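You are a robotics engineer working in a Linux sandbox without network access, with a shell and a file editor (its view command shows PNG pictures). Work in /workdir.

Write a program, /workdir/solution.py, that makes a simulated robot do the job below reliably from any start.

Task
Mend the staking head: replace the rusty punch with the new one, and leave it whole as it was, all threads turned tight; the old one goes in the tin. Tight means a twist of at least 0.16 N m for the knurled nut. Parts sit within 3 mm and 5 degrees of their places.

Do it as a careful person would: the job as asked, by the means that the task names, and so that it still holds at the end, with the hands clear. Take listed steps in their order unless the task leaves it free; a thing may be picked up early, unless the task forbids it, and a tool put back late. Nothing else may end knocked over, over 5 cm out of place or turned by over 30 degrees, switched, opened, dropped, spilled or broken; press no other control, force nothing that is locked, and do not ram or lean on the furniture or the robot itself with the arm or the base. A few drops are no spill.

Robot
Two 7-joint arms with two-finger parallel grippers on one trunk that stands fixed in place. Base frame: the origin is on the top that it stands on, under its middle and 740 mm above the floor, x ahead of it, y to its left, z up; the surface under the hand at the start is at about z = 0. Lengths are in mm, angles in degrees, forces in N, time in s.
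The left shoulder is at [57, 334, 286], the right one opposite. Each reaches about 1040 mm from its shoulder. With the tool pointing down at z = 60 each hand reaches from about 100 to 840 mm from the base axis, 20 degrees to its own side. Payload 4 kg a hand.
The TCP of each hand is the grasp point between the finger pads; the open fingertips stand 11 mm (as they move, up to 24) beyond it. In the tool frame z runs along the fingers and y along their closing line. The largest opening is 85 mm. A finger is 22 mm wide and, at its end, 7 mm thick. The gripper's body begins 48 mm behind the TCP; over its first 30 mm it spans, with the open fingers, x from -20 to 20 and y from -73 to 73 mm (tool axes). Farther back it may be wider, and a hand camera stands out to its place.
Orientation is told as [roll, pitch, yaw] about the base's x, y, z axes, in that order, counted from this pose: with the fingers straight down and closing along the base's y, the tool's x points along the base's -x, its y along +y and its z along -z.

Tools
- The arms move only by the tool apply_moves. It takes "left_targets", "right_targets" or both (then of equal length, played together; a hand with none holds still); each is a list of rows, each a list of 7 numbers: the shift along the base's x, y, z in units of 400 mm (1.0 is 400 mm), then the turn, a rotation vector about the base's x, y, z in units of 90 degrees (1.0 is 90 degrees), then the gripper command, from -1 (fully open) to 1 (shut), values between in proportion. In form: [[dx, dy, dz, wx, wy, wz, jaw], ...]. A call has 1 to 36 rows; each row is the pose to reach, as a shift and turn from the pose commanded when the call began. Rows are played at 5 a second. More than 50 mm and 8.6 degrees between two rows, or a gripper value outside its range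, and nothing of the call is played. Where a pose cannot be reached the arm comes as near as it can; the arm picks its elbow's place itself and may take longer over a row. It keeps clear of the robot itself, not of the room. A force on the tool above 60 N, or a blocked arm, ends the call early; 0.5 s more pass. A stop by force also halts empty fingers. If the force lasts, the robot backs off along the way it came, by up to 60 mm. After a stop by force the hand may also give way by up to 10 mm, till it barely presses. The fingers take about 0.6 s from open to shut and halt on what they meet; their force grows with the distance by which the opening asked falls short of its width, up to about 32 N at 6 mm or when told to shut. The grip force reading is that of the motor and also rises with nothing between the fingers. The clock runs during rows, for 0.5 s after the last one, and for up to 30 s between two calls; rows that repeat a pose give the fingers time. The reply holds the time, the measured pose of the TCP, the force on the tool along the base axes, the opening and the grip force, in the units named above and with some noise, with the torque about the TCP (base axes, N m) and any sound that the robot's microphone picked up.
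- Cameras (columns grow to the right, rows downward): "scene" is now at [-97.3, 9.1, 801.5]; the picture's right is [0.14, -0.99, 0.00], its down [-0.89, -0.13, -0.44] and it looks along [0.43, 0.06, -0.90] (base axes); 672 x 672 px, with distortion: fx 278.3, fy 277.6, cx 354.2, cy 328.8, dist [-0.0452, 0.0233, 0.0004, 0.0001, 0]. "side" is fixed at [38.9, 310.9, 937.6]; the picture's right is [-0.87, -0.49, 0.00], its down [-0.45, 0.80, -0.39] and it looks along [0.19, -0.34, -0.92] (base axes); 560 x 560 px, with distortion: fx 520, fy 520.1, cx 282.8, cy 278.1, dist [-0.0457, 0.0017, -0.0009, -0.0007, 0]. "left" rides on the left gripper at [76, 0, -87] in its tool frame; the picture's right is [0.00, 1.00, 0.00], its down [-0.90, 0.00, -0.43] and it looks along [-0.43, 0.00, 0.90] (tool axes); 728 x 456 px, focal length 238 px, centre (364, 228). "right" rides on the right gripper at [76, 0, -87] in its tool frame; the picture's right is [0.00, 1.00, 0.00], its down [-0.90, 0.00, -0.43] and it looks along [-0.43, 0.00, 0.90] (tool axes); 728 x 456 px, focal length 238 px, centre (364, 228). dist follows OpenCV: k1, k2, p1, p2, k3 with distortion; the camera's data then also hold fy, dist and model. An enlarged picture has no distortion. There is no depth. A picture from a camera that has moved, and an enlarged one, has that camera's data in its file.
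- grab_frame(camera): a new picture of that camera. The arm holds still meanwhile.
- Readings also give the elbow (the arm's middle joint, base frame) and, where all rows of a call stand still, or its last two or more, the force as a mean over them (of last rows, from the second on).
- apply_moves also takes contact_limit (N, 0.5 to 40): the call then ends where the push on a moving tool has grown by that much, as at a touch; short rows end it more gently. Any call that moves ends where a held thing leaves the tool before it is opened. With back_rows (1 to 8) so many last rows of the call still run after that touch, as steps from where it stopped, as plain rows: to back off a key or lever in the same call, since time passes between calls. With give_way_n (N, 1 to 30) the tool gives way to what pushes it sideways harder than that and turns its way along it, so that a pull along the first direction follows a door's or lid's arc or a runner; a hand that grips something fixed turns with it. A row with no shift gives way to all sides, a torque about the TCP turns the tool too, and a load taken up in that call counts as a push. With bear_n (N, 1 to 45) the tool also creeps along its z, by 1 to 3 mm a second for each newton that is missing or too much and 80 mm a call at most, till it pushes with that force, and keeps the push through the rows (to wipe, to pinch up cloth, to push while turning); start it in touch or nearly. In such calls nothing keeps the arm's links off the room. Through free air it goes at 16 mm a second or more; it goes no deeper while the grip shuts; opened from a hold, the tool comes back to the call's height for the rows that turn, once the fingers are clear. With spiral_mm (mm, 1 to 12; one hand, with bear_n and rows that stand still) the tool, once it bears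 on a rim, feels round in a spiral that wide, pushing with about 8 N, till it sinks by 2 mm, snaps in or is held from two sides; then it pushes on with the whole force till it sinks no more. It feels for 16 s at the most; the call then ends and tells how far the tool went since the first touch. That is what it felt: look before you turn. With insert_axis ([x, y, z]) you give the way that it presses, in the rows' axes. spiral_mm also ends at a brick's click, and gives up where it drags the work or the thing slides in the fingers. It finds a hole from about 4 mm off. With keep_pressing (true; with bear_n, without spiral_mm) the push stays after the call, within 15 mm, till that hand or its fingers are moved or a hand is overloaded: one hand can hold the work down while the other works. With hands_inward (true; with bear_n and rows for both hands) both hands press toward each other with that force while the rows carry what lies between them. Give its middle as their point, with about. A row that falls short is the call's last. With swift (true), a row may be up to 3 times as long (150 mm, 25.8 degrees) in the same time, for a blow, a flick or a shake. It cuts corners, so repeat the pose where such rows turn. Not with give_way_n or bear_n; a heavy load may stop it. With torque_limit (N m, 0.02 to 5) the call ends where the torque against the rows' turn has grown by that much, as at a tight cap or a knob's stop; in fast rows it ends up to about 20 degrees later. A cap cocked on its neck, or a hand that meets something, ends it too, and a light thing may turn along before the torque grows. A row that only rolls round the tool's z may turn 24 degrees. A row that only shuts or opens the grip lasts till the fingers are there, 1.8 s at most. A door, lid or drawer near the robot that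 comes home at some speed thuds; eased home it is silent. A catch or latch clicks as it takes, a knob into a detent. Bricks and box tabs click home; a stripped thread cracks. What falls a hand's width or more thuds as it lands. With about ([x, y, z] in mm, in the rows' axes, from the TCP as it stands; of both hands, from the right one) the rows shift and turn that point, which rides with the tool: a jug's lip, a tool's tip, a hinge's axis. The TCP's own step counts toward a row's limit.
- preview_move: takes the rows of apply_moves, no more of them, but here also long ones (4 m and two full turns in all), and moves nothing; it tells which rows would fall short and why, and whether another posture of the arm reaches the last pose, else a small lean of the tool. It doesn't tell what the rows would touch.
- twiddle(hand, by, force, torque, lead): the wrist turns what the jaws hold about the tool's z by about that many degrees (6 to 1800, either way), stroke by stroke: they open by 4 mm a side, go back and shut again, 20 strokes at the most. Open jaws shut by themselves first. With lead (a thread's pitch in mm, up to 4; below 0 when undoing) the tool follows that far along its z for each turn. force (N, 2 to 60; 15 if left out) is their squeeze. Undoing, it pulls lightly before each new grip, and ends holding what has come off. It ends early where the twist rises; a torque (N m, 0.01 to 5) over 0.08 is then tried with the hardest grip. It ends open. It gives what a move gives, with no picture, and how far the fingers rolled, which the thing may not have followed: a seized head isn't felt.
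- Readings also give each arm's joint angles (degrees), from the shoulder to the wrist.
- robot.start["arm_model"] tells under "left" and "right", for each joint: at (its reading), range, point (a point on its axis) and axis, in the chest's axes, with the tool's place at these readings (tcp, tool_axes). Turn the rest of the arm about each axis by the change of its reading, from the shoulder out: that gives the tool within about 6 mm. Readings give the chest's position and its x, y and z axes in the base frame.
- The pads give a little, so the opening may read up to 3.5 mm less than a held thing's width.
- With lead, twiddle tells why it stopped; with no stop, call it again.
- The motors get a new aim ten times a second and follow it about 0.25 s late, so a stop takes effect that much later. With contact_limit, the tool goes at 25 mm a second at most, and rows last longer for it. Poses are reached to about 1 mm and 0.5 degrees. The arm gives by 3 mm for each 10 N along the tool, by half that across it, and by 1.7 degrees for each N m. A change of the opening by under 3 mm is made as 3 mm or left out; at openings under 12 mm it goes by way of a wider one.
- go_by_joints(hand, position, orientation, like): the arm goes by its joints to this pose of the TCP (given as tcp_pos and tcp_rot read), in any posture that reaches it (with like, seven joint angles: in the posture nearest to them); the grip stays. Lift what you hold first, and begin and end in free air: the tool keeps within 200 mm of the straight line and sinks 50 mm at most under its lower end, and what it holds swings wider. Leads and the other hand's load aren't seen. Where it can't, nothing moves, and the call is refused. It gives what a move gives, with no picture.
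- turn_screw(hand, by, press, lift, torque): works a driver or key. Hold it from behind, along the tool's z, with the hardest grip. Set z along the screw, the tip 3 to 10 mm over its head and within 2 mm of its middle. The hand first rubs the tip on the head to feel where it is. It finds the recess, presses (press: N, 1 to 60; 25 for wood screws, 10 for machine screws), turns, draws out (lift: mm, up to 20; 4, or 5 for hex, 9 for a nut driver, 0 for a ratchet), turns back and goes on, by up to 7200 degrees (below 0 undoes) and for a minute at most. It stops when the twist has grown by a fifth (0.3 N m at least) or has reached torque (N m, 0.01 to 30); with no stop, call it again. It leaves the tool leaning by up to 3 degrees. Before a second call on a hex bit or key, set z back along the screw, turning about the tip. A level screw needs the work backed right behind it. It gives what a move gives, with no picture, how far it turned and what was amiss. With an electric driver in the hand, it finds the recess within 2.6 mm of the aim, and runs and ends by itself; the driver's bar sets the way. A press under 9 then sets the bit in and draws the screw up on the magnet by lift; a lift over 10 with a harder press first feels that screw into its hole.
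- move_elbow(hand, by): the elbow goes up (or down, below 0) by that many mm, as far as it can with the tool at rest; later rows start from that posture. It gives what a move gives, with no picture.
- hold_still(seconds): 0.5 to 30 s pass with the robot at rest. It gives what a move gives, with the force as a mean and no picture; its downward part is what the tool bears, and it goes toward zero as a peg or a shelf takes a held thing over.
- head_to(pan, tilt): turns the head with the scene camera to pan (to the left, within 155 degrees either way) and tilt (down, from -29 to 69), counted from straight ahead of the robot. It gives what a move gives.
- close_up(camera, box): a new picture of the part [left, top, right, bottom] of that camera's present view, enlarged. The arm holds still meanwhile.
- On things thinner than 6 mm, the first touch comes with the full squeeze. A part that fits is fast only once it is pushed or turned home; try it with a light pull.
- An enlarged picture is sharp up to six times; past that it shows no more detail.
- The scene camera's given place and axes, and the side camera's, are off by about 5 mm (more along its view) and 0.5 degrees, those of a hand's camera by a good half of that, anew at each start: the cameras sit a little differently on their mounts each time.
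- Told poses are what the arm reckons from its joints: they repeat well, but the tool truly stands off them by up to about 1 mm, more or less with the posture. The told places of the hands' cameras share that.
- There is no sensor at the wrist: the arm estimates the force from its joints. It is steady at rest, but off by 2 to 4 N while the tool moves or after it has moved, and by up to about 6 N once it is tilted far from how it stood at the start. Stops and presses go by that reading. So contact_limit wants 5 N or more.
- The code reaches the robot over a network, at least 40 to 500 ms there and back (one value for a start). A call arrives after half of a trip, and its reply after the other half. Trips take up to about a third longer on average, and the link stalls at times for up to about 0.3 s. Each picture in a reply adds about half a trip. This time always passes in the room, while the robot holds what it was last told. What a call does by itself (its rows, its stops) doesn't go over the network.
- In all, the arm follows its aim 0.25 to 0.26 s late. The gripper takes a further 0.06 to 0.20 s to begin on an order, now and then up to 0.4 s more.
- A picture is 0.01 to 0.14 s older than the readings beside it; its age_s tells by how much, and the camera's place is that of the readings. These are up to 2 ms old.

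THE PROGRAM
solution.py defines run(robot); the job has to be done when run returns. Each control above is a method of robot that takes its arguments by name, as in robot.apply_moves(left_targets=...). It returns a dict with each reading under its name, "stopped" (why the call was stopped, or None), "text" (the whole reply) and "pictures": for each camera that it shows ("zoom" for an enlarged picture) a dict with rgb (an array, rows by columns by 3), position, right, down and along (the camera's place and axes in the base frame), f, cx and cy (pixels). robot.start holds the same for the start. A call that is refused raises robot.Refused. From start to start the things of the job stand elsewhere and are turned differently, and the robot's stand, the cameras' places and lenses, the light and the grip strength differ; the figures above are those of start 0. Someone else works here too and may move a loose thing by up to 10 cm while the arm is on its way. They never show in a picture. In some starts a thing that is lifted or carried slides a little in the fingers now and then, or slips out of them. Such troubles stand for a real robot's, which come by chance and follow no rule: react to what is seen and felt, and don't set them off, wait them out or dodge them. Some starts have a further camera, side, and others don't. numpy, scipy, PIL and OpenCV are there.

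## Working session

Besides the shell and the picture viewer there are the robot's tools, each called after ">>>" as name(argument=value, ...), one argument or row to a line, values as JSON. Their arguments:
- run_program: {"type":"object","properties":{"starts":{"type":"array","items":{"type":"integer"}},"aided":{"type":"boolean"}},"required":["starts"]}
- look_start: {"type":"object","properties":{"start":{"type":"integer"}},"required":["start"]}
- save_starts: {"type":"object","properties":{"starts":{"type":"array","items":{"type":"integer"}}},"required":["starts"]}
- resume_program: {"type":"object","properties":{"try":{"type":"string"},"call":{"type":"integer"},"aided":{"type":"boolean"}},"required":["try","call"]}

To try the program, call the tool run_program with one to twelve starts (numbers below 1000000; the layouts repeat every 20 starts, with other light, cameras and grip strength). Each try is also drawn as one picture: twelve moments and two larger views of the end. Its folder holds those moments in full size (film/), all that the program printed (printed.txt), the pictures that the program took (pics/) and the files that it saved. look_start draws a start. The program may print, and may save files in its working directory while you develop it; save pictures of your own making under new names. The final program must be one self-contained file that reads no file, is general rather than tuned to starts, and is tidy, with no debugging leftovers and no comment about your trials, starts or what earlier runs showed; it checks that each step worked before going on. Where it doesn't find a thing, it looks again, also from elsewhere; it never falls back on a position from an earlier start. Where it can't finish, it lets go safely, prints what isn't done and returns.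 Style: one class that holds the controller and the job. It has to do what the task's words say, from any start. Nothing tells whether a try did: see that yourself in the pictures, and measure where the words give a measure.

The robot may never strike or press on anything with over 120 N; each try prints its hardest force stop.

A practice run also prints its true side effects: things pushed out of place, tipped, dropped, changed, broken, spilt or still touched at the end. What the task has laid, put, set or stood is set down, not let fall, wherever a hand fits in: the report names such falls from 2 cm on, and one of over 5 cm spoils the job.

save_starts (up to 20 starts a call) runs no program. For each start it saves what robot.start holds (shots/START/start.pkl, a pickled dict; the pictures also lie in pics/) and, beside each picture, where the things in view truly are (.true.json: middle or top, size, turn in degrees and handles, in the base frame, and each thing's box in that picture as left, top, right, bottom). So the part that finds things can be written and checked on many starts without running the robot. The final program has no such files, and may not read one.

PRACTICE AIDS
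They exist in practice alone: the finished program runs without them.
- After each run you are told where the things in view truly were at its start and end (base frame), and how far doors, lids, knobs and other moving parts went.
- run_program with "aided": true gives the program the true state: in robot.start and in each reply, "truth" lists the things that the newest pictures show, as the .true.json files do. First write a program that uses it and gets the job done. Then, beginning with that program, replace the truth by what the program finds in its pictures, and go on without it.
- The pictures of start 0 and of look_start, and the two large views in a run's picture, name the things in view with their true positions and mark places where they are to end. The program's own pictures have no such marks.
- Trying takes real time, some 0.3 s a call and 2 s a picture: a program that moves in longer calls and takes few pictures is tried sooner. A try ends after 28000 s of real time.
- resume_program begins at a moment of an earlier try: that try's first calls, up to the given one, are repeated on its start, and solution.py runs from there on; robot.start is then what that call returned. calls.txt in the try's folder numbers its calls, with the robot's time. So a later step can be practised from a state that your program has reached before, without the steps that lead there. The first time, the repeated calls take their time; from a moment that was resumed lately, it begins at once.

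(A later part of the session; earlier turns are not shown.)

>>> run_program(
  starts=[1012,1013,1014,1015,1016,1017,1018,1019,1020,1021,1022,1023],
  aided=false,
)

```text
start 1012: the program ran to its end; ended at 608 s after 275 calls; force stops 0; side effects: none; picture: runs/036_start1012/film.png
truly, at the start (base frame, mm): staking head middle [292.0, 16.0, 52.0], turned -99.0 degrees; new punch middle [184.0, -174.0, 30.0], turned -111.0 degrees; guard cap middle [292.0, 16.0, 108.0], turned -99.0 degrees; tin top [190.0, 240.0, 4.0], turned -100.0 degrees; staking head leaflet middle [540.0, 0.0, 133.0], turned -82.0 degrees; blue air hose middle [493.0, 391.0, 4.0]; tin middle [190.0, 240.0, 13.0], turned -100.0 degrees; black air hose middle [493.0, -345.0, 4.0]; punch block middle [177.0, -171.0, 8.0], turned -111.0 degrees; blue hose plug middle [471.0, 502.0, 7.0], turned 180.0 degrees; blue hose plug middle [515.0, 502.0, 7.0], turned -180.0 degrees; blue hose plug middle [557.0, 502.0, 7.0], turned -180.0 degrees; black hose plug middle [471.0, -457.0, 7.0], turned 0.0 degrees; black hose plug middle [515.0, -457.0, 7.0], turned 0.0 degrees
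truly, at the end (base frame, mm): staking head middle [292.0, 16.0, 52.0], turned -99.0 degrees; new punch middle [292.0, 16.0, 118.0], turned -95.0 degrees; guard cap middle [292.0, 16.0, 108.0], turned -119.0 degrees; rusty punch middle [189.0, 234.0, 9.0], turned -10.0 degrees; tin top [190.0, 240.0, 4.0], turned -100.0 degrees; black hose plug middle [471.0, -457.0, 7.0], turned 0.0 degrees; blue hose plug middle [471.0, 502.0, 7.0], turned 180.0 degrees; black hose plug middle [515.0, -457.0, 7.0], turned 0.0 degrees; blue hose plug middle [515.0, 502.0, 7.0], turned -180.0 degrees; blue air hose middle [493.0, 391.0, 4.0]; black air hose middle [493.0, -345.0, 4.0]; black hose plug middle [557.0, -457.0, 7.0], turned 0.0 degrees; blue hose plug middle [557.0, 502.0, 7.0], turned -180.0 degrees
Trying to take off the knurled nut: the knurled nut left the fingers.
The staking head is mended.

start 1013: the program ran to its end; ended at 567 s after 234 calls; force stops 0; side effects: none; picture: runs/036_start1013/film.png
truly, at the start (base frame, mm): staking head middle [304.0, -54.0, 52.0], turned -79.0 degrees; new punch middle [201.0, -253.0, 30.0], turned -107.0 degrees; guard cap middle [304.0, -54.0, 108.0], turned -79.0 degrees; tin top [232.0, 143.0, 4.0], turned -99.0 degrees; staking head leaflet middle [529.0, -45.0, 133.0], turned -84.0 degrees; punch block middle [194.0, -251.0, 8.0], turned -107.0 degrees; black air hose middle [493.0, -445.0, 4.0]; blue air hose middle [493.0, 290.0, 4.0]; tin middle [232.0, 143.0, 13.0], turned -99.0 degrees
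truly, at the end (base frame, mm): staking head middle [304.0, -54.0, 52.0], turned -79.0 degrees; new punch middle [304.0, -54.0, 118.0], turned -91.0 degrees; guard cap middle [304.0, -54.0, 108.0], turned -75.0 degrees; rusty punch middle [229.0, 136.0, 9.0], turned 93.0 degrees; tin top [232.0, 143.0, 4.0], turned -99.0 degrees; blue hose plug middle [471.0, 402.0, 7.0], turned 180.0 degrees; black air hose middle [493.0, -445.0, 4.0]; black hose plug middle [471.0, -557.0, 7.0], turned 0.0 degrees; blue hose plug middle [515.0, 402.0, 7.0], turned -180.0 degrees; black hose plug middle [515.0, -557.0, 7.0], turned 0.0 degrees; blue hose plug middle [557.0, 402.0, 7.0], turned -180.0 degrees; black hose plug middle [557.0, -557.0, 7.0], turned 0.0 degrees; blue air hose middle [493.0, 290.0, 4.0]
The staking head is mended.

start 1014: the program ran to its end; ended at 567 s after 232 calls; force stops 0; side effects: none; picture: runs/036_start1014/film.png
truly, at the start (base frame, mm): staking head middle [265.0, 37.0, 52.0], turned -36.0 degrees; new punch middle [206.0, -130.0, 30.0], turned -58.0 degrees; guard cap middle [265.0, 37.0, 108.0], turned -36.0 degrees; tin top [181.0, 294.0, 4.0], turned -89.0 degrees; staking head leaflet middle [531.0, 81.0, 133.0], turned -86.0 degrees; blue air hose middle [493.0, 441.0, 4.0]; black air hose middle [493.0, -295.0, 4.0]; punch block middle [199.0, -135.0, 8.0], turned -58.0 degrees; blue hose plug middle [471.0, 552.0, 7.0], turned 180.0 degrees; blue hose plug middle [515.0, 552.0, 7.0], turned -180.0 degrees; blue hose plug middle [557.0, 552.0, 7.0], turned -180.0 degrees; tin middle [181.0, 294.0, 13.0], turned -89.0 degrees; black hose plug middle [471.0, -407.0, 7.0], turned 0.0 degrees; black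 hose plug middle [515.0, -407.0, 7.0], turned 0.0 degrees
truly, at the end (base frame, mm): staking head middle [265.0, 37.0, 52.0], turned -36.0 degrees; new punch middle [265.0, 37.0, 118.0], turned -43.0 degrees; guard cap middle [265.0, 37.0, 108.0], turned -36.0 degrees; rusty punch middle [181.0, 292.0, 9.0], turned -10.0 degrees; tin top [181.0, 294.0, 4.0], turned -89.0 degrees; black hose plug middle [471.0, -407.0, 7.0], turned 0.0 degrees; blue hose plug middle [471.0, 552.0, 7.0], turned 180.0 degrees; blue air hose middle [493.0, 441.0, 4.0]; black hose plug middle [515.0, -407.0, 7.0], turned 0.0 degrees; blue hose plug middle [515.0, 552.0, 7.0], turned -180.0 degrees; black hose plug middle [557.0, -407.0, 7.0], turned 0.0 degrees; blue hose plug middle [557.0, 552.0, 7.0], turned -180.0 degrees; black air hose middle [493.0, -295.0, 4.0]
The staking head is mended.

start 1015: the program ran to its end; ended at 2281 s after 1250 calls; force stops 0; side effects: none; picture: runs/036_start1015/film.png
truly, at the start (base frame, mm): staking head middle [241.0, -3.0, 52.0], turned 87.0 degrees; new punch middle [123.0, 201.0, 30.0], turned 120.0 degrees; guard cap middle [241.0, -3.0, 108.0], turned 87.0 degrees; tin top [125.0, -190.0, 4.0], turned 93.0 degrees; tin middle [125.0, -190.0, 13.0], turned 93.0 degrees
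truly, at the end (base frame, mm): staking head middle [240.0, -5.0, 52.0], turned 88.0 degrees; new punch middle [123.0, 201.0, 30.0], turned 120.0 degrees; brass collar middle [240.0, -5.0, 124.0], turned 88.0 degrees; knurled nut middle [-165.0, -235.0, 15.0], turned 35.0 degrees; guard cap middle [217.0, 133.0, 23.0], turned 129.0 degrees; rusty punch middle [240.0, -5.0, 118.0], turned 88.0 degrees; tin top [125.0, -190.0, 4.0], turned 93.0 degrees
Trying to take off the knurled nut: the knurled nut left the fingers.
Trying to take off the knurled nut: the fingers do not get round the knurled nut.
Trying to take off the knurled nut: the fingers do not get round the knurled nut.
Trying to take off the knurled nut: the fingers do not get round the knurled nut.
Trying to take off the knurled nut: the fingers do not get round the knurled nut.
Not done: take off the knurled nut; take off the brass collar; put the rusty punch in the tin; fit the new punch; fit the brass collar; fit the knurled nut; fit the guard cap; take the hands away

start 1016: the program ran to its end; ended at 551 s after 218 calls; force stops 0; side effects: none; picture: runs/036_start1016/film.png
truly, at the start (base frame, mm): staking head middle [141.0, 111.0, 52.0], turned -50.0 degrees; new punch middle [206.0, -41.0, 30.0], turned -83.0 degrees; guard cap middle [141.0, 111.0, 108.0], turned -50.0 degrees; tin top [188.0, 322.0, 4.0], turned -94.0 degrees; staking head leaflet middle [513.0, 129.0, 133.0], turned -87.0 degrees; punch block middle [198.0, -42.0, 8.0], turned -83.0 degrees; blue hose plug middle [471.0, 602.0, 7.0], turned 180.0 degrees; blue hose plug middle [515.0, 602.0, 7.0], turned -180.0 degrees; blue air hose middle [493.0, 491.0, 4.0]; blue hose plug middle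 [557.0, 602.0, 7.0], turned -180.0 degrees
truly, at the end (base frame, mm): staking head middle [141.0, 111.0, 52.0], turned -50.0 degrees; new punch middle [141.0, 111.0, 118.0], turned -62.0 degrees; guard cap middle [141.0, 111.0, 108.0], turned -41.0 degrees; rusty punch middle [191.0, 319.0, 9.0], turned -9.0 degrees; tin top [188.0, 322.0, 4.0], turned -94.0 degrees; blue air hose middle [493.0, 491.0, 4.0]; black hose plug middle [471.0, -357.0, 7.0], turned 0.0 degrees; blue hose plug middle [471.0, 602.0, 7.0], turned 180.0 degrees; black hose plug middle [515.0, -357.0, 7.0], turned 0.0 degrees; blue hose plug middle [515.0, 602.0, 7.0], turned -180.0 degrees; black hose plug middle [557.0, -357.0, 7.0], turned 0.0 degrees; blue hose plug middle [557.0, 602.0, 7.0], turned -180.0 degrees; tin middle [188.0, 322.0, 13.0], turned -94.0 degrees
The staking head is mended.

start 1017: the program ran to its end; ended at 561 s after 233 calls; force stops 0; side effects: none; picture: runs/036_start1017/film.png
truly, at the start (base frame, mm): staking head middle [291.0, 19.0, 52.0], turned -163.0 degrees; new punch middle [178.0, -147.0, 30.0], turned -101.0 degrees; guard cap middle [291.0, 19.0, 108.0], turned -163.0 degrees; tin top [220.0, 290.0, 4.0], turned -84.0 degrees; staking head leaflet middle [545.0, 69.0, 133.0], turned -101.0 degrees; black air hose middle [493.0, -295.0, 4.0]; black hose plug middle [471.0, -407.0, 7.0], turned 0.0 degrees; punch block middle [170.0, -145.0, 8.0], turned -101.0 degrees; tin middle [220.0, 290.0, 13.0], turned -84.0 degrees; black hose plug middle [515.0, -407.0, 7.0], turned 0.0 degrees; black hose plug middle [557.0, -407.0, 7.0], turned 0.0 degrees
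truly, at the end (base frame, mm): staking head middle [291.0, 19.0, 52.0], turned -163.0 degrees; new punch middle [291.0, 18.0, 118.0], turned -86.0 degrees; guard cap middle [291.0, 19.0, 108.0], turned -153.0 degrees; rusty punch middle [222.0, 286.0, 9.0], turned -169.0 degrees; tin top [220.0, 290.0, 4.0], turned -84.0 degrees; black hose plug middle [471.0, -407.0, 7.0], turned 0.0 degrees; blue hose plug middle [471.0, 552.0, 7.0], turned 180.0 degrees; blue air hose middle [493.0, 440.0, 4.0]; black hose plug middle [515.0, -407.0, 7.0], turned 0.0 degrees; blue hose plug middle [515.0, 552.0, 7.0], turned -180.0 degrees; black hose plug middle [557.0, -407.0, 7.0], turned 0.0 degrees; blue hose plug middle [557.0, 552.0, 7.0], turned -180.0 degrees; black air hose middle [493.0, -295.0, 4.0]; tin middle [220.0, 290.0, 13.0], turned -84.0 degrees
The staking head is mended.

start 1018: the program ran to its end; ended at 537 s after 245 calls; force stops 0; side effects: none; picture: runs/036_start1018/film.png
truly, at the start (base frame, mm): staking head middle [287.0, -96.0, 52.0], turned -56.0 degrees; new punch middle [178.0, -251.0, 30.0], turned -112.0 degrees; guard cap middle [287.0, -96.0, 108.0], turned -56.0 degrees; tin top [200.0, 142.0, 4.0], turned -102.0 degrees; staking head leaflet middle [524.0, -85.0, 133.0], turned -95.0 degrees; punch block middle [170.0, -248.0, 8.0], turned -112.0 degrees; black air hose middle [493.0, -445.0, 4.0]; blue air hose middle [493.0, 290.0, 4.0]; black hose plug middle [471.0, -557.0, 7.0], turned 0.0 degrees
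truly, at the end (base frame, mm): staking head middle [287.0, -96.0, 52.0], turned -56.0 degrees; new punch middle [287.0, -96.0, 118.0], turned -171.0 degrees; guard cap middle [287.0, -96.0, 108.0], turned -61.0 degrees; rusty punch middle [197.0, 143.0, 9.0], turned -90.0 degrees; tin top [200.0, 142.0, 4.0], turned -102.0 degrees; blue hose plug middle [471.0, 402.0, 7.0], turned 180.0 degrees; black hose plug middle [471.0, -557.0, 7.0], turned 0.0 degrees; black air hose middle [493.0, -445.0, 4.0]; blue hose plug middle [515.0, 402.0, 7.0], turned -180.0 degrees; black hose plug middle [515.0, -557.0, 7.0], turned 0.0 degrees; blue hose plug middle [557.0, 402.0, 7.0], turned -180.0 degrees; black hose plug middle [557.0, -557.0, 7.0], turned 0.0 degrees; blue air hose middle [493.0, 290.0, 4.0]
The staking head is mended.

start 1019: the program ran to its end; ended at 613 s after 263 calls; force stops 0; side effects: none; picture: runs/036_start1019/film.png
truly, at the start (base frame, mm): staking head middle [182.0, -22.0, 52.0], turned -114.0 degrees; new punch middle [195.0, -230.0, 30.0], turned -110.0 degrees; guard cap middle [182.0, -22.0, 108.0], turned -114.0 degrees; tin top [184.0, 142.0, 4.0], turned -91.0 degrees; staking head leaflet middle [537.0, -118.0, 133.0], turned -106.0 degrees; black air hose middle [493.0, -445.0, 4.0]; black hose plug middle [471.0, -557.0, 7.0], turned 0.0 degrees; black hose plug middle [515.0, -557.0, 7.0], turned 0.0 degrees; tin middle [184.0, 142.0, 13.0], turned -91.0 degrees; punch block middle [187.0, -227.0, 8.0], turned -110.0 degrees; black hose plug middle [557.0, -557.0, 7.0], turned 0.0 degrees
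truly, at the end (base frame, mm): staking head middle [182.0, -22.0, 52.0], turned -114.0 degrees; new punch middle [182.0, -22.0, 118.0], turned -115.0 degrees; guard cap middle [182.0, -22.0, 108.0], turned -170.0 degrees; rusty punch middle [179.0, 143.0, 9.0], turned 91.0 degrees; tin top [184.0, 142.0, 4.0], turned -91.0 degrees; blue hose plug middle [471.0, 402.0, 7.0], turned 180.0 degrees; black hose plug middle [471.0, -557.0, 7.0], turned 0.0 degrees; black air hose middle [493.0, -445.0, 4.0]; blue hose plug middle [515.0, 402.0, 7.0], turned -180.0 degrees; black hose plug middle [515.0, -557.0, 7.0], turned 0.0 degrees; blue hose plug middle [557.0, 402.0, 7.0], turned -180.0 degrees; black hose plug middle [557.0, -557.0, 7.0], turned 0.0 degrees; blue air hose middle [493.0, 291.0, 4.0]
Trying to fit the knurled nut: the knurled nut left the fingers.
The staking head is mended.

start 1020: the program ran to its end; ended at 687 s after 328 calls; force stops 0; side effects: none; picture: runs/036_start1020/film.png
truly, at the start (base frame, mm): staking head middle [277.0, 8.0, 52.0], turned -124.0 degrees; new punch middle [216.0, -196.0, 30.0], turned -114.0 degrees; guard cap middle [277.0, 8.0, 108.0], turned -124.0 degrees; tin top [183.0, 233.0, 4.0], turned -87.0 degrees; staking head leaflet middle [540.0, 4.0, 133.0], turned -91.0 degrees; blue air hose middle [493.0, 391.0, 4.0]; black air hose middle [493.0, -345.0, 4.0]; punch block middle [209.0, -193.0, 8.0], turned -114.0 degrees; blue hose plug middle [515.0, 502.0, 7.0], turned -180.0 degrees; blue hose plug middle [471.0, 502.0, 7.0], turned 180.0 degrees; blue hose plug middle [557.0, 502.0, 7.0], turned -180.0 degrees; black hose plug middle [471.0, -457.0, 7.0], turned 0.0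 degrees; black hose plug middle [515.0, -457.0, 7.0], turned 0.0 degrees; tin middle [183.0, 233.0, 13.0], turned -87.0 degrees; black hose plug middle [557.0, -457.0, 7.0], turned 0.0 degrees
truly, at the end (base frame, mm): staking head middle [277.0, 8.0, 52.0], turned -124.0 degrees; new punch middle [277.0, 8.0, 118.0], turned -101.0 degrees; guard cap middle [277.0, 8.0, 108.0], turned -153.0 degrees; rusty punch middle [181.0, 224.0, 9.0], turned 113.0 degrees; tin top [183.0, 233.0, 4.0], turned -87.0 degrees; black hose plug middle [471.0, -457.0, 7.0], turned 0.0 degrees; blue hose plug middle [471.0, 502.0, 7.0], turned 180.0 degrees; black hose plug middle [515.0, -457.0, 7.0], turned 0.0 degrees; blue hose plug middle [515.0, 502.0, 7.0], turned -180.0 degrees; blue air hose middle [493.0, 391.0, 4.0]; black air hose middle [493.0, -345.0, 4.0]; black hose plug middle [557.0, -457.0, 7.0], turned 0.0 degrees; blue hose plug middle [557.0, 502.0, 7.0], turned -180.0 degrees
Trying to fit the knurled nut: the knurled nut left the fingers.
Trying to fit the knurled nut: the knurled nut left the fingers.
The staking head is mended.

start 1021: the program ran to its end; ended at 541 s after 231 calls; force stops 0; side effects: none; picture: runs/036_start1021/film.png
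truly, at the start (base frame, mm): staking head middle [227.0, 15.0, 52.0], turned -43.0 degrees; new punch middle [205.0, -161.0, 30.0], turned -80.0 degrees; guard cap middle [227.0, 15.0, 108.0], turned -43.0 degrees; tin top [231.0, 238.0, 4.0], turned -106.0 degrees; staking head leaflet middle [540.0, 43.0, 133.0], turned -84.0 degrees; black air hose middle [493.0, -345.0, 4.0]; tin middle [231.0, 238.0, 13.0], turned -106.0 degrees; punch block middle [197.0, -162.0, 8.0], turned -80.0 degrees; black hose plug middle [471.0, -457.0, 7.0], turned 0.0 degrees; black hose plug middle [515.0, -457.0, 7.0], turned 0.0 degrees
truly, at the end (base frame, mm): staking head middle [227.0, 15.0, 52.0], turned -43.0 degrees; new punch middle [227.0, 14.0, 118.0], turned -67.0 degrees; guard cap middle [227.0, 15.0, 108.0], turned -63.0 degrees; rusty punch middle [231.0, 235.0, 9.0], turned -10.0 degrees; tin top [231.0, 238.0, 4.0], turned -106.0 degrees; black hose plug middle [471.0, -457.0, 7.0], turned 0.0 degrees; blue hose plug middle [471.0, 502.0, 7.0], turned 180.0 degrees; black hose plug middle [515.0, -457.0, 7.0], turned 0.0 degrees; blue hose plug middle [515.0, 502.0, 7.0], turned -180.0 degrees; blue air hose middle [493.0, 390.0, 4.0]; black air hose middle [493.0, -345.0, 4.0]; black hose plug middle [557.0, -457.0, 7.0], turned 0.0 degrees; blue hose plug middle [557.0, 502.0, 7.0], turned -180.0 degrees
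The staking head is mended.

start 1022: the program ran to its end; ended at 605 s after 264 calls; force stops 0; side effects: none; picture: runs/036_start1022/film.png
truly, at the start (base frame, mm): staking head middle [213.0, 82.0, 52.0], turned 7.0 degrees; new punch middle [84.0, 229.0, 30.0], turned 78.0 degrees; guard cap middle [213.0, 82.0, 108.0], turned 7.0 degrees; tin top [104.0, -111.0, 4.0], turned 81.0 degrees; tin middle [104.0, -111.0, 13.0], turned 81.0 degrees
truly, at the end (base frame, mm): staking head middle [213.0, 81.0, 52.0], turned 7.0 degrees; brass collar middle [213.0, 81.0, 124.0], turned 2.0 degrees; knurled nut middle [213.0, 81.0, 115.0], turned -22.0 degrees; guard cap middle [213.0, 81.0, 108.0], turned -4.0 degrees; rusty punch middle [98.0, -108.0, 9.0], turned 90.0 degrees; tin top [104.0, -111.0, 4.0], turned 81.0 degrees
Trying to fit the guard cap: the fingers closed to 0.0 mm, not on the guard cap.
The staking head is mended.

start 1023: the program ran to its end; ended at 665 s after 263 calls; force stops 0; side effects: none; picture: runs/036_start1023/film.png
truly, at the start (base frame, mm): staking head middle [230.0, 73.0, 52.0], turned 100.0 degrees; new punch middle [173.0, 243.0, 30.0], turned 88.0 degrees; guard cap middle [230.0, 73.0, 108.0], turned 100.0 degrees; tin top [130.0, -184.0, 4.0], turned 91.0 degrees; tin middle [130.0, -184.0, 13.0], turned 91.0 degrees
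truly, at the end (base frame, mm): staking head middle [230.0, 73.0, 52.0], turned 100.0 degrees; new punch middle [230.0, 73.0, 118.0], turned 74.0 degrees; brass collar middle [230.0, 73.0, 124.0], turned 135.0 degrees; knurled nut middle [230.0, 73.0, 115.0], turned 150.0 degrees; guard cap middle [230.0, 73.0, 108.0], turned 100.0 degrees; rusty punch middle [126.0, -183.0, 9.0], turned 89.0 degrees; tin top [130.0, -184.0, 4.0], turned 91.0 degrees
Trying to fit the knurled nut: the knurled nut left the fingers.
The staking head is mended.
```

View /workdir/runs/036_start1015/film.png

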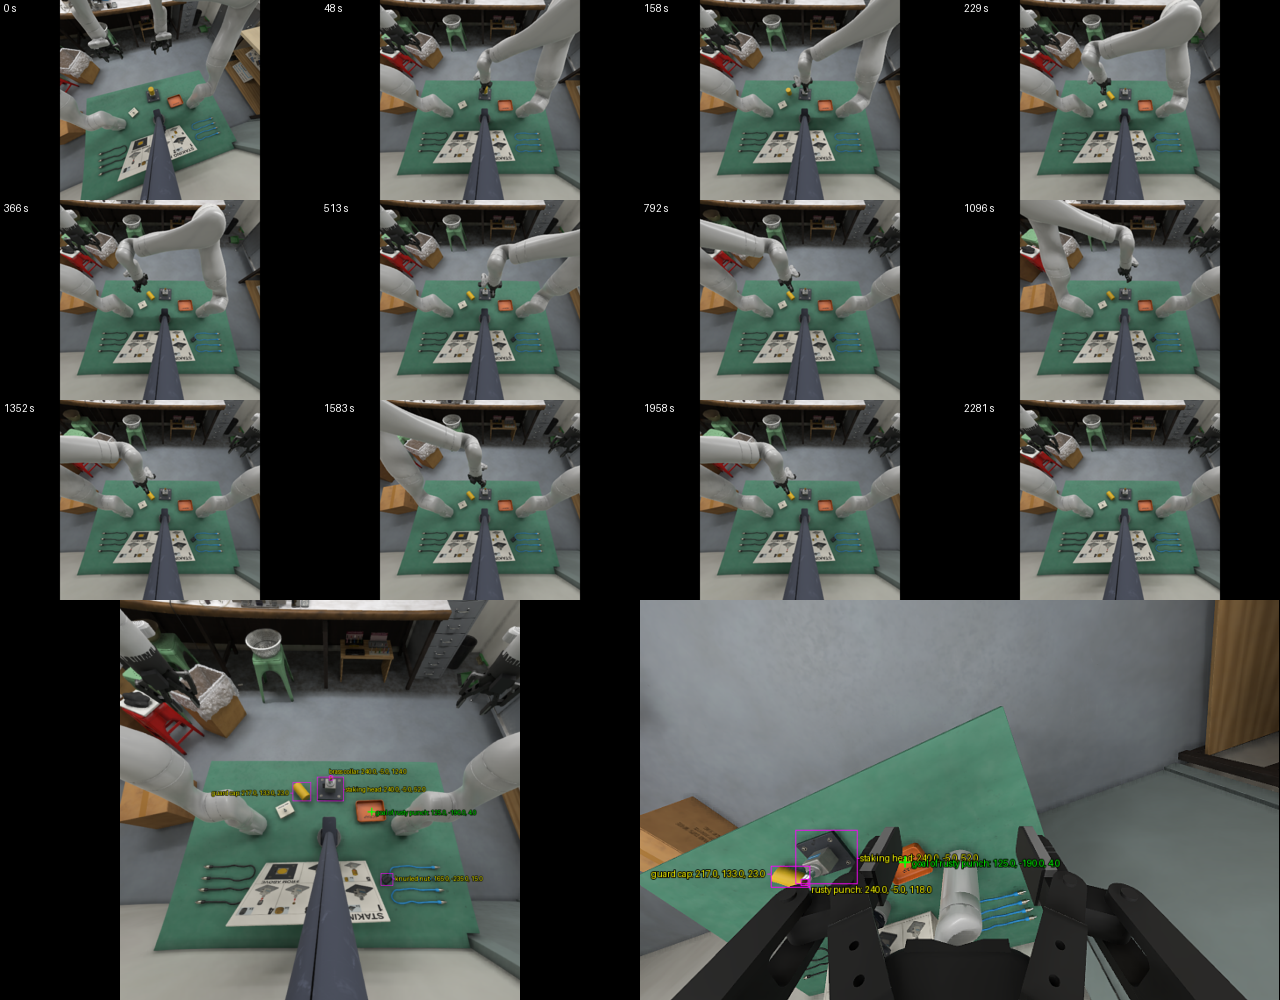

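View /workdir/runs/036_start1022/film.png

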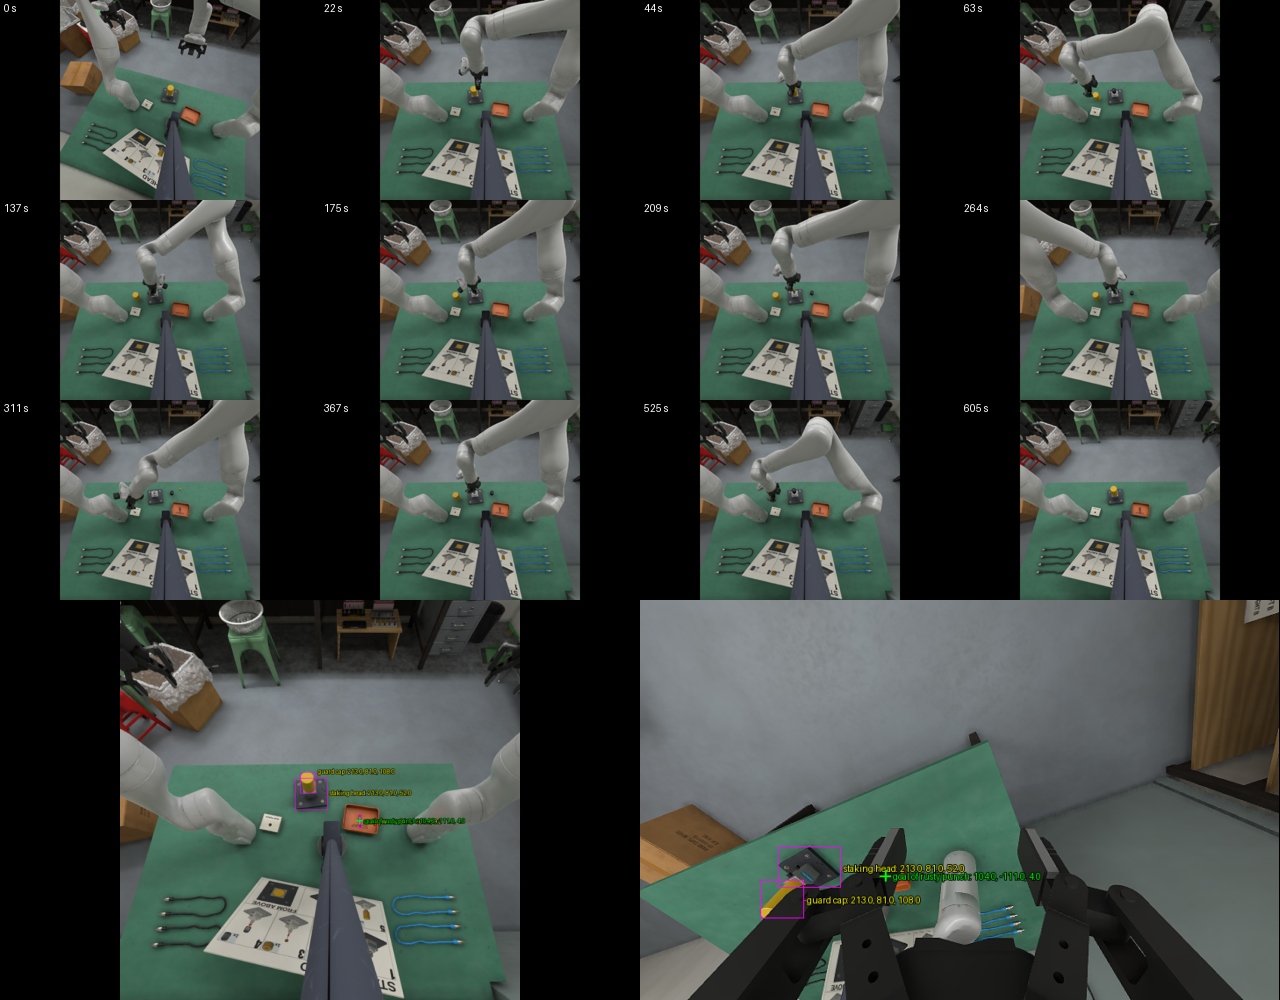

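```bash
cd /workdir; ls runs/036_start1015 runs/036_start1015/pics | head -30; sed -n 40,110p runs/036_start1015/calls.txt | cut -c1-170
```

```text
runs/036_start1015:
calls.txt
film
film.png
pics
printed.txt
solution.py

runs/036_start1015/pics:
000_left.json
000_left.png
000_right.json
000_right.png
000_scene.json
000_scene.png
000_side.json
000_side.png
016_zoom.json
016_zoom.png
022_zoom.json
022_zoom.png
024_zoom.json
024_zoom.png
027_zoom.json
027_zoom.png
032_zoom.json
032_zoom.png
036_zoom.json
036_zoom.png
046_zoom.json
40 60.8 s apply_moves
41 64.0 s apply_moves
42 65.6 s apply_moves
43 66.9 s apply_moves
44 67.1 s close_up
45 67.6 s preview_move
46 69.7 s apply_moves
47 71.1 s apply_moves
48 71.3 s close_up
49 72.8 s apply_moves
50 77.8 s apply_moves
51 139.4 s twiddle
52 140.5 s apply_moves
53 145.5 s apply_moves
54 148.2 s apply_moves
55 149.9 s apply_moves
56 154.1 s apply_moves
57 155.7 s apply_moves
58 157.9 s apply_moves
59 161.4 s apply_moves
60 162.9 s apply_moves
61 166.4 s apply_moves
62 168.1 s apply_moves
63 169.8 s apply_moves
64 173.3 s apply_moves
65 174.6 s apply_moves
66 178.1 s apply_moves
67 180.2 s apply_moves
68 181.5 s apply_moves
69 185.0 s apply_moves
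70 186.3 s apply_moves
71 189.9 s apply_moves
72 193.4 s apply_moves
73 196.1 s apply_moves
74 196.6 s preview_move
75 199.1 s apply_moves
76 201.8 s hold_still
77 203.2 s apply_moves
78 204.1 s apply_moves
79 205.0 s apply_moves
80 205.1 s preview_move
81 209.8 s apply_moves
82 210.0 s close_up
83 211.0 s close_up
84 212.0 s preview_move
85 216.0 s apply_moves
86 217.4 s apply_moves
87 217.5 s close_up
88 218.3 s preview_move
89 221.6 s apply_moves
90 222.4 s apply_moves
91 222.6 s close_up
92 223.6 s preview_move
93 226.3 s apply_moves
94 227.1 s apply_moves
95 227.3 s close_up
96 229.2 s preview_move
97 231.2 s apply_moves
98 232.1 s apply_moves
99 232.3 s close_up
100 234.0 s preview_move
101 236.7 s apply_moves
102 237.5 s apply_moves
103 237.7 s close_up
104 239.5 s preview_move
105 242.2 s apply_moves
106 243.0 s apply_moves
107 243.2 s close_up
108 245.1 s preview_move
109 247.2 s apply_moves
110 248.1 s apply_moves
```

```bash
cd /workdir/runs; for d in $(ls -d 0*_start*); do inj=$(grep -c "COUNT\|f_drop\|inject" $d/solution.py 2>/dev/null); s=$(grep -o "the [a-z ]* left the fingers" $d/printed.txt 2>/dev/null | sed 's/the //; s/ left the fingers//' | tr '\n' ','); m=$(grep -c "closed to" $d/printed.txt 2>/dev/null); if [ "$inj" = "0" ]; then echo "$d [$s] $m"; fi; done | awk '{printf "%s; ", $0} END{print ""}' | sed 's/_start/_/g' | fold -w 3000
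```

```text
002_0 [] 0; 003_0 [] 0; 004_0 [] 0; 005_0 [] 0; 006_0 [] 0; 007_1 [] 0; 007_2 [] 0; 007_4 [] 0; 008_2 [] 0; 009_2 [] 0; 010_4 [] 0; 011_4 [] 0; 012_4 [] 0; 013_4 [] 0; 014_4 [] 0; 015_4 [] 0; 016_4 [] 0; 017_4 [] 0; 018_0 [knurled nut,knurled nut,] 0; 018_1 [] 0; 018_11 [] 0; 018_2 [] 0; 030_1000 [] 0; 030_1001 [] 0; 030_1002 [] 0; 030_1003 [] 0; 030_1004 [] 0; 030_1005 [] 1; 030_1006 [] 0; 030_1007 [] 1; 030_1008 [] 0; 030_1009 [] 0; 030_1010 [] 0; 030_1011 [] 0; 036_1012 [knurled nut,] 0; 036_1013 [] 0; 036_1014 [] 0; 036_1015 [knurled nut,] 0; 036_1016 [] 0; 036_1017 [] 0; 036_1018 [] 0; 036_1019 [knurled nut,] 0; 036_1020 [knurled nut,knurled nut,] 0; 036_1021 [] 0; 036_1022 [] 1; 036_1023 [knurled nut,] 0; 
```

```bash
cd /workdir; cat dev/harness.py; cat dev/f_drop.py; cat dev/mk.sh; cat dev/ed.py; cat dev/f_res.py; cat dev/st.py
```

```text
# ---- development harness
import time, pickle, traceback, os
class Dev(Mender):
    def __init__(self, robot):
        if RESUME:
            self.__dict__.update(pickle.load(open('/workdir/runs/' + RESUME, 'rb'))); self.robot = robot; self.readings = robot.start
            self.pan = getattr(self, 'pan', 0); self.misses = getattr(self, 'misses', []); self.parked = set()
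        else:
            super().__init__(robot)
        self.n = 0; self.logf = open('dev.log', 'w'); self.truth = {}; self.views = []; self.k = 0; self.skip = FROM
    def dump(self):
        d = {k: v for k, v in vars(self).items() if k not in ('robot', 'logf', 'views', 'readings')}
        d['lenses'] = {k: dict(v, rgb=np.zeros(v['rgb'].shape[:2], bool)) for k, v in d['lenses'].items()}
        pickle.dump(d, open('state_%d.pkl' % self.n, 'wb'))
    def log(self, *a):
        print(self.n, 't%.0f' % self.readings['clock'], self.hand[0], *a, file=self.logf, flush=True)
    def call(self, name, **kw):
        self.n += 1
        try:
            r = super().call(name, **kw)
        except RuntimeError as e:
            self.log(name, 'RAISED', e); raise
        for t in r.get('truth', []):
            if 'centre' in t: self.truth[t['name']] = t
        opts = {k: v for k, v in kw.items() if 'targets' not in k and k not in ('box', 'hand')}
        extra = [l for l in r['text'].split('\n') if l.startswith('heard') or 'reach' in l or 'short' in l or 'rolled' in l]
        if name == 'preview_move':
            if 'every row' not in r['text']: self.log('preview', r['text'][22:200])
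        elif name not in ('close_up', 'grab_frame'):
            self.log(name, np.round(self.stance(), 1).tolist(), 'w', self.width(), 'F', self.readings[self.hand + '_contact_force'], 'J7', self.readings[self.hand + '_joint angles'][6], opts or '', (r['stopped'] or '')[:70], extra or '')
        return r
    def tr(self, part):
        t = self.truth.get(part); return (t['centre'], t['yaw'], t['tilt']) if t else ''
    def picture(self, camera, box=None):
        v = super().picture(camera, box); self.k += 1; v.k = self.k
        d = dict(vars(v)); d['rgb'] = cv2.imencode('.jpg', v.rgb, [1, 97])[1]; d['truth'] = dict(self.truth); self.views.append(d)
        return v
    def fit(self, view, model, poses, directions, reach, freedom):
        t = time.process_time(); pose, q = super().fit(view, model, poses, directions, reach, freedom)
        self.log('  fit v%d' % view.k, [s for s, _ in model.solids], 'n', len(poses), 'reach', reach, 'at', np.round(pose[0], 1).tolist(), 'axis', np.round(pose[1][:, 2], 2).tolist(), 'moved', np.round(pose[0] - poses[len(poses) // 2 if len(poses) == 13 else 0][0], 1).tolist(), 'q %.2f' % q, '%.1fs' % (time.process_time() - t))
        self.views[view.k - 1].setdefault('fits', []).append(dict(model=vars(model), pose=pose, q=q, poses=poses, directions=directions, reach=reach, freedom=freedom, uv=self.project(view, self.model_edges(view, model, pose)[0])))
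        return pose, q
    def fit_mount(self, views):
        m, q = super().fit_mount(views); self.log('mount', np.round(m[0] - CAMERA_AT, 1), 'q %.2f' % q); return m, q
    def check_hold(self):
        s = super().check_hold(); self.log('hold', self.held.part, np.round(self.held.pose[0], 1), 'pitch %.1f' % self.resting_pitch(self.held.pose)[0], 'SLID' if s else '', self.tr(self.held.part))
        if s: print('slid', self.held.part, self.n)
        return s
    def attempt(self, title, step, arguments):
        if self.skip and self.skip not in title: return True
        self.skip = None
        self.log('=====', title)
        if not RESUME and title[:3] in ('tak', 'put', 'fit'): self.dump()
        return super().attempt(title, step, arguments)
    def find_layout(self):
        super().find_layout(); self.log('layout', np.round(self.head), round(self.head_yaw), np.round(self.tin.at), np.round(self.block.at))
    def sightings(self, part, view, count):
        p = super().sightings(part, view, count); self.log('sightings v%d' % view.k, part, np.round(p).tolist(), self.tr(part)); return p
    def search(self, part):
        print('search', part, self.n); self.log('SEARCH', part); p = super().search(part); self.log('found', np.round(self.middle(part, p), 1), np.round(p[1][:, 2], 2), self.tr(part)); return p
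    def go_best(self, options, lift, back=0, way_out=0, required=True):
        h = super().go_best(options, lift, back, way_out, required)
        if h is not None:
            c = [o for o in options if np.allclose(o[1][3:], h[3:])]; self.log('  went cost %.0f (best %.0f) opening %.0f' % (min(o[0] for o in c), min(o[0] for o in options), self.openings[self.hand]))
        return h
    def make_room(self, part, pose):
        print('make room', part, self.n); self.log('MAKE ROOM', part); return super().make_room(part, pose)
    def rake(self, part, pose):
        self.log('RAKE', np.round(self.middle(part, pose)), self.tr(part)); r = super().rake(part, pose); self.log('RAKED', r, self.places[part] and np.round(self.middle(part, self.places[part])), self.tr(part)); print('rake', r, self.n); return r
    def drop(self):
        """Fault injection: the part falls out of the fingers."""
        for jaw in (1 - 2 * (self.width() + 9) / 85, 1):
            self.robot.apply_moves(**{self.hand + '_targets': [[0] * 6 + [jaw]] * 2})
        self.n += 2; self.stay()
DEV = Dev
RESUME = FROM = None
def run(robot):
    d = DEV(robot)
    try:
        d.run()
    except Exception:
        print(traceback.format_exc()[-900:])
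    finally:
        pickle.dump(d.views, open('views.pkl', 'wb'))
class F(Dev):
    COUNT = 3
    def run(self):
        self.rng = np.random.default_rng(int(abs(sum(self.robot.start['left_tcp_pos']) * 1000 + self.robot.start['pictures']['left']['rgb'].sum())))
        carries = [('take off the ' + CAP), 'take off the ' + NUT, 'take off the ' + COLLAR, 'put the ' + OLD, 'fit the ' + NEW, 'fit the ' + COLLAR, 'fit the ' + NUT, 'fit the ' + CAP]
        w = np.array([1, 1, 1.3, 1.3, 2.2, 1.3, 1, 1]); self.plan = list(self.rng.choice(carries, self.COUNT, replace=False, p=w / w.sum())); self.armed = False
        super().run()
    def attempt(self, title, step, arguments):
        self.armed = any(title.startswith(p) for p in self.plan)
        return super().attempt(title, step, arguments)
    def call(self, name, **kw):
        key = self.hand + '_targets'
        if self.armed and self.held and name == 'apply_moves' and len(kw) == 1 and len(kw[key]) >= 5 and np.hypot(*kw[key][-1][:2]) * 400 > 60:
            rows = [list(r) for r in kw[key]][:30]; k = int(self.rng.integers(1, len(rows)))
            rows = rows[:k + 3] + [rows[min(k + 2, len(rows) - 1)]] * 5
            rows = [r[:6] + [1 - 2 * (self.width() + 9) / 85 if k <= i < k + 4 else 1] for i, r in enumerate(rows)]
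            self.armed = False; print('INJECT', self.held.part, self.n + 1); self.log('INJECT', self.held.part, k)
            try:
                super().call(name, **{key: rows}); self.stay()
            finally: pass
        return super().call(name, **kw)
DEV = F
cd /workdir/dev; cat core.py harness.py "$@" > ../solution.py; python3 -m pyflakes core.py 2>/dev/null; python3 -c "import ast;ast.parse(open('../solution.py').read())"
def rep(pairs, f='/workdir/dev/core.py'):
    s=open(f).read()
    for a,b in pairs:
        assert s.count(a)==1,(s.count(a),a[:80])
        s=s.replace(a,b)
    open(f,'w').write(s)
def method(name, new, f='/workdir/dev/core.py'):
    import re
    s=open(f).read()
    m=re.search(r'(    @staticmethod\n)?    def '+name+r'\(.*?\n(?=\n    (def |@static|# ---)|\n\ndef run)',s,re.S)
    assert m,name
    s=s[:m.start()]+(new.strip('\n')+'\n' if new.strip() else '')+s[m.end()+(0 if new.strip() else 1):]
    open(f,'w').write(s)
CASES = {355: ('031_start117/state_153.pkl', NEW, 'fit the ' + NEW, 'left'), 228: ('031_start114/state_81.pkl', COLLAR, 'take off the ' + COLLAR, 'right'),
         271: ('031_start115/state_99.pkl', OLD, 'put the', 'left'), 216: ('029_start111/state_78.pkl', COLLAR, 'take off the ' + COLLAR, 'right'),
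         371: ('028_start68/state_156.pkl', NEW, 'fit the ' + NEW, 'left')}
class F(Dev):
    def __init__(self, robot):
        global RESUME, FROM
        RESUME, part, FROM, hand = CASES[min(CASES, key=lambda t: abs(t - robot.start['clock']))]
        super().__init__(robot); print(RESUME)
        self.tin.base = self.block.base = -np.inf; self.forget(part); self.hand = hand; self.openings[hand] = 0; self.may_stay_in_tin = False; self.misses = []; self.done = 0; self.leaflet_foot = 400
        if hand not in self.mounts: self.mounts[hand] = pickle.load(open(max(__import__('glob').glob('/workdir/runs/' + RESUME.split('/')[0] + '/state_*'), key=os.path.getmtime), 'rb'))['mounts'][hand]
    def attempt(self, title, step, arguments):
        if self.skip and self.skip not in title: return True
        self.done += 1
        if self.done > 1: return True
        self.rise()
        return super().attempt(title, step, arguments)
ATTEMPTS = 2
DEV = F
import sys, pickle, glob, importlib, numpy as np, cv2
sys.path.insert(0,'/workdir/dev')
import core
from core import *
from ds import mont
def state(path):
    m=core.Mender.__new__(core.Mender); m.__dict__.update(pickle.load(open('/workdir/runs/'+path,'rb'))); m.pan=getattr(m,"pan",0); m.misses=[]; m.tin.base=m.block.base=-np.inf; m.leaflet_foot=np.abs(MAP[m.leaflet==0][:,0]).min(initial=600); return m
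def states(run): return sorted((p.split('runs/')[1] for p in glob.glob(f'/workdir/runs/{run}/state_*.pkl')), key=lambda p:int(p.split('_')[-1][:-4]))
def px(xy): 
    i=(np.array(xy[:2])-MAP[0,0])/CELL; return (int(round(MAP.shape[1]-1-i[1])), int(round(MAP.shape[0]-1-i[0])))
def show(im): return np.ascontiguousarray(im[::-1,::-1])
```

```bash
cd /workdir/runs; for d in $(ls -d 0*_start*); do if ! grep -q "class F(" $d/solution.py 2>/dev/null; then s=$(grep -o "[a-z ]*: the [a-z ]* left the fingers" $d/printed.txt 2>/dev/null | sed 's/ left the fingers//; s/rying to //; s/: the.*//' | tr '\n' ','); sl=$(grep "^slid" $d/printed.txt 2>/dev/null| awk '{print $3}' | tr '\n' ','); echo "$d [$s] {$sl}"; fi; done | awk '{printf "%s; ", $0} END{print ""}' | sed 's/_start/_/g; s/\[\]//g; s/{}//g' | fold -w 3000
```

```text
002_0  ; 003_0  ; 004_0  ; 005_0  ; 006_0  ; 007_1  ; 007_2  ; 007_4  ; 008_2  ; 009_2  ; 010_4  ; 011_4  ; 012_4  ; 013_4  ; 014_4  ; 015_4  ; 016_4  ; 017_4  ; 018_0 [fit the knurled nut,fit the knurled nut,] ; 018_1  ; 018_11  ; 018_2  ; 020_10  ; 020_12  ; 020_13  ; 020_14  {punch,}; 020_15  ; 020_16  {punch,collar,}; 020_18  ; 020_3  ; 020_5  ; 020_6  {nut,punch,}; 020_8 [put the rusty punch in the tin,] ; 020_9  ; 022_6  ; 023_8  ; 027_60  {nut,}; 027_61  ; 027_62  ; 027_63  ; 027_65  ; 027_67  ; 027_70  ; 027_71  {collar,}; 027_72 [take off the guard cap,take off the knurled nut,] {cap,}; 027_73  ; 027_74  ; 027_75  ; 030_1000  ; 030_1001  ; 030_1002  ; 030_1003  ; 030_1004  ; 030_1005  ; 030_1006  ; 030_1007  ; 030_1008  ; 030_1009  ; 030_1010  ; 030_1011  ; 036_1012 [take off the knurled nut,] ; 036_1013  ; 036_1014  ; 036_1015 [take off the knurled nut,] ; 036_1016  ; 036_1017  ; 036_1018  ; 036_1019 [fit the knurled nut,] ; 036_1020 [fit the knurled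 nut,fit the knurled nut,] ; 036_1021  ; 036_1022  ; 036_1023 [fit the knurled nut,] ; 
```

```bash
cd /workdir/runs; for d in 036_start1012 036_start1015 036_start1019 036_start1020 036_start1023 018_start0; do echo "== $d"; grep -B7 hold_still $d/calls.txt | awk '{printf "%s:%s:%s ", $1,$2,substr($4,1,7)} /hold_still/{print ""}'; done; grep -h -B4 -A1 "left the fingers" 027_start72/dev.log 020_start8/dev.log | grep -v "  fit" | cut -c1-200
```

```text
== 036_start1012
70:181.7:apply_m 71:185.1:apply_m 72:188.5:apply_m 73:191.1:apply_m 74:191.5:preview 75:194.1:apply_m 76:195.6:apply_m 77:198.2:hold_st 
== 036_start1015
69:185.0:apply_m 70:186.3:apply_m 71:189.9:apply_m 72:193.4:apply_m 73:196.1:apply_m 74:196.6:preview 75:199.1:apply_m 76:201.8:hold_st 
== 036_start1019
185:381.8:apply_m 186:386.9:apply_m 187:387.1:close_u 188:388.8:apply_m 189:391.1:apply_m 190:391.4:preview 191:393.0:apply_m 192:395.8:hold_st 
== 036_start1020
185:356.9:apply_m 186:361.9:apply_m 187:362.0:close_u 188:363.7:apply_m 189:365.1:apply_m 190:365.2:preview 191:366.8:apply_m 192:369.4:hold_st 
--:: 233:440.7:apply_m 234:440.8:close_u 235:442.7:apply_m 236:444.1:apply_m 237:444.5:preview 238:444.6:preview 239:446.1:apply_m 240:448.7:hold_st 
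== 036_start1023
184:415.8:apply_m 185:421.1:apply_m 186:421.6:close_u 187:423.7:apply_m 188:425.5:apply_m 189:425.9:preview 190:427.4:apply_m 191:430.3:hold_st 
== 018_start0
175:350.6:apply_m 176:355.9:apply_m 177:356.1:close_u 178:357.9:apply_m 179:359.4:apply_m 180:359.6:preview 181:361.6:apply_m 182:364.3:hold_st 
--:: 219:422.9:apply_m 220:428.1:apply_m 221:428.2:close_u 222:429.8:apply_m 223:431.3:apply_m 224:431.5:preview 225:433.0:apply_m 226:435.7:hold_st 
33 t48 r apply_moves [290.8, 15.2, 129.0, -120.0, -0.1] w 64.4 F [1.1, 1.4, -0.7] J7 -2.8 {'contact_limit': 8}  
34 t50 r apply_moves [291.6, 15.8, 129.9, -120.1, -0.1] w 44.8 F [-0.4, 0.9, -0.9] J7 -3.0   
35 t55 r apply_moves [291.3, 15.3, 213.0, -120.1, -0.1] w 44.8 F [-0.9, 1.5, -0.4] J7 -1.1 {'contact_limit': 25}  ['heard: pop']
38 t60 r hold_still [326.1, -145.7, 227.1, -138.2, 0.4] w 0.0 F [0.3, 0.8, -0.5] J7 6.4 {'seconds': 2}  
38 t60 r apply_moves RAISED the guard cap left the fingers
39 t62 r apply_moves [326.1, -145.7, 227.1, -138.2, 0.4] w 32.1 F [0.2, 0.8, -0.4] J7 6.4   
--
102 t246 r apply_moves [292.0, 16.1, 129.6, -70.2, 0.0] w 30.0 F [2.2, 1.9, -1.4] J7 30.9 {'torque_limit': 0.42}  
103 t249 r apply_moves [291.6, 16.3, 137.9, -70.3, 0.1] w 30.0 F [0.5, 3.2, -0.7] J7 31.4 {'contact_limit': 6}  
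104 t252 r apply_moves [292.4, 16.1, 175.3, -70.3, -0.2] w 30.0 F [-1.8, 2.8, -0.5] J7 34.3 {'contact_limit': 25}  
107 t257 r hold_still [323.3, 135.8, 189.5, -45.1, 0.2] w 0.0 F [-1.4, 0.8, 0.2] J7 54.0 {'seconds': 2}  
107 t257 r apply_moves RAISED the knurled nut left the fingers
108 t258 r apply_moves [323.3, 135.8, 189.5, -45.1, 0.2] w 32.1 F [-1.4, 0.9, 0.0] J7 54.0   
--
101 t234 r apply_moves [271.2, -2.5, 132.1, -120.1, -0.4] w 27.5 F [0.3, 0.2, 0.7] J7 -11.3 {'contact_limit': 8}  
102 t235 r apply_moves [271.2, -2.5, 132.0, -120.1, -0.4] w 9.9 F [0.3, 0.2, 0.7] J7 -11.3   
103 t236 r apply_moves [271.1, -2.3, 149.5, -120.1, -0.1] w 9.9 F [-1.7, 1.7, 0.1] J7 -10.9 {'contact_limit': 25}  
106 t241 r hold_still [193.5, 141.2, 200.5, -149.8, -0.4] w 0.0 F [0.2, 0.3, 1.5] J7 -52.3 {'seconds': 2}  
106 t241 r apply_moves RAISED the rusty punch left the fingers
107 t242 r apply_moves [193.6, 141.2, 200.5, -149.8, -0.4] w 32.0 F [0.2, 0.3, 1.4] J7 -52.3   
```

```bash
cd /workdir/runs; for d in $(ls -d 0[23]*_start*); do [ -f $d/dev.log ] && python3 - $d <<'E'
import sys,re
d=sys.argv[1]; L=open(d+'/dev.log').read().split('\n'); last=-99
for i,l in enumerate(L):
    if 'INJECT' in l: last=i
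    if 'left the fingers' in l and i-last>4:
        print(d, l[:90])
E
done
```

```text
020_start8 106 t241 r apply_moves RAISED the rusty punch left the fingers
024_start23 341 t637 r apply_moves RAISED the knurled nut left the fingers
024_start36 255 t450 r apply_moves RAISED the knurled nut left the fingers
024_start36 303 t524 r apply_moves RAISED the knurled nut left the fingers
024_start37 342 t542 r apply_moves RAISED the rusty punch left the fingers
026_start40 89 t227 r apply_moves RAISED the brass collar left the fingers
026_start40 282 t513 l apply_moves RAISED the knurled nut left the fingers
026_start45 188 t421 r apply_moves RAISED the new punch left the fingers
026_start48 72 t195 r apply_moves RAISED the knurled nut left the fingers
026_start48 131 t281 r apply_moves RAISED the brass collar left the fingers
026_start51 234 t506 r apply_moves RAISED the knurled nut left the fingers
027_start72 38 t60 r apply_moves RAISED the guard cap left the fingers
027_start72 107 t257 r apply_moves RAISED the knurled nut left the fingers
029_start87 235 t454 r apply_moves RAISED the knurled nut left the fingers
029_start87 265 t500 r apply_moves RAISED the knurled nut left the fingers
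029_start92 320 t656 r apply_moves RAISED the guard cap left the fingers
029_start95 224 t401 r apply_moves RAISED the knurled nut left the fingers
031_start123 74 t123 l apply_moves RAISED the guard cap left the fingers
035_start128 37 t62 r apply_moves RAISED the guard cap left the fingers
035_start131 286 t581 l apply_moves RAISED the knurled nut left the fingers
```

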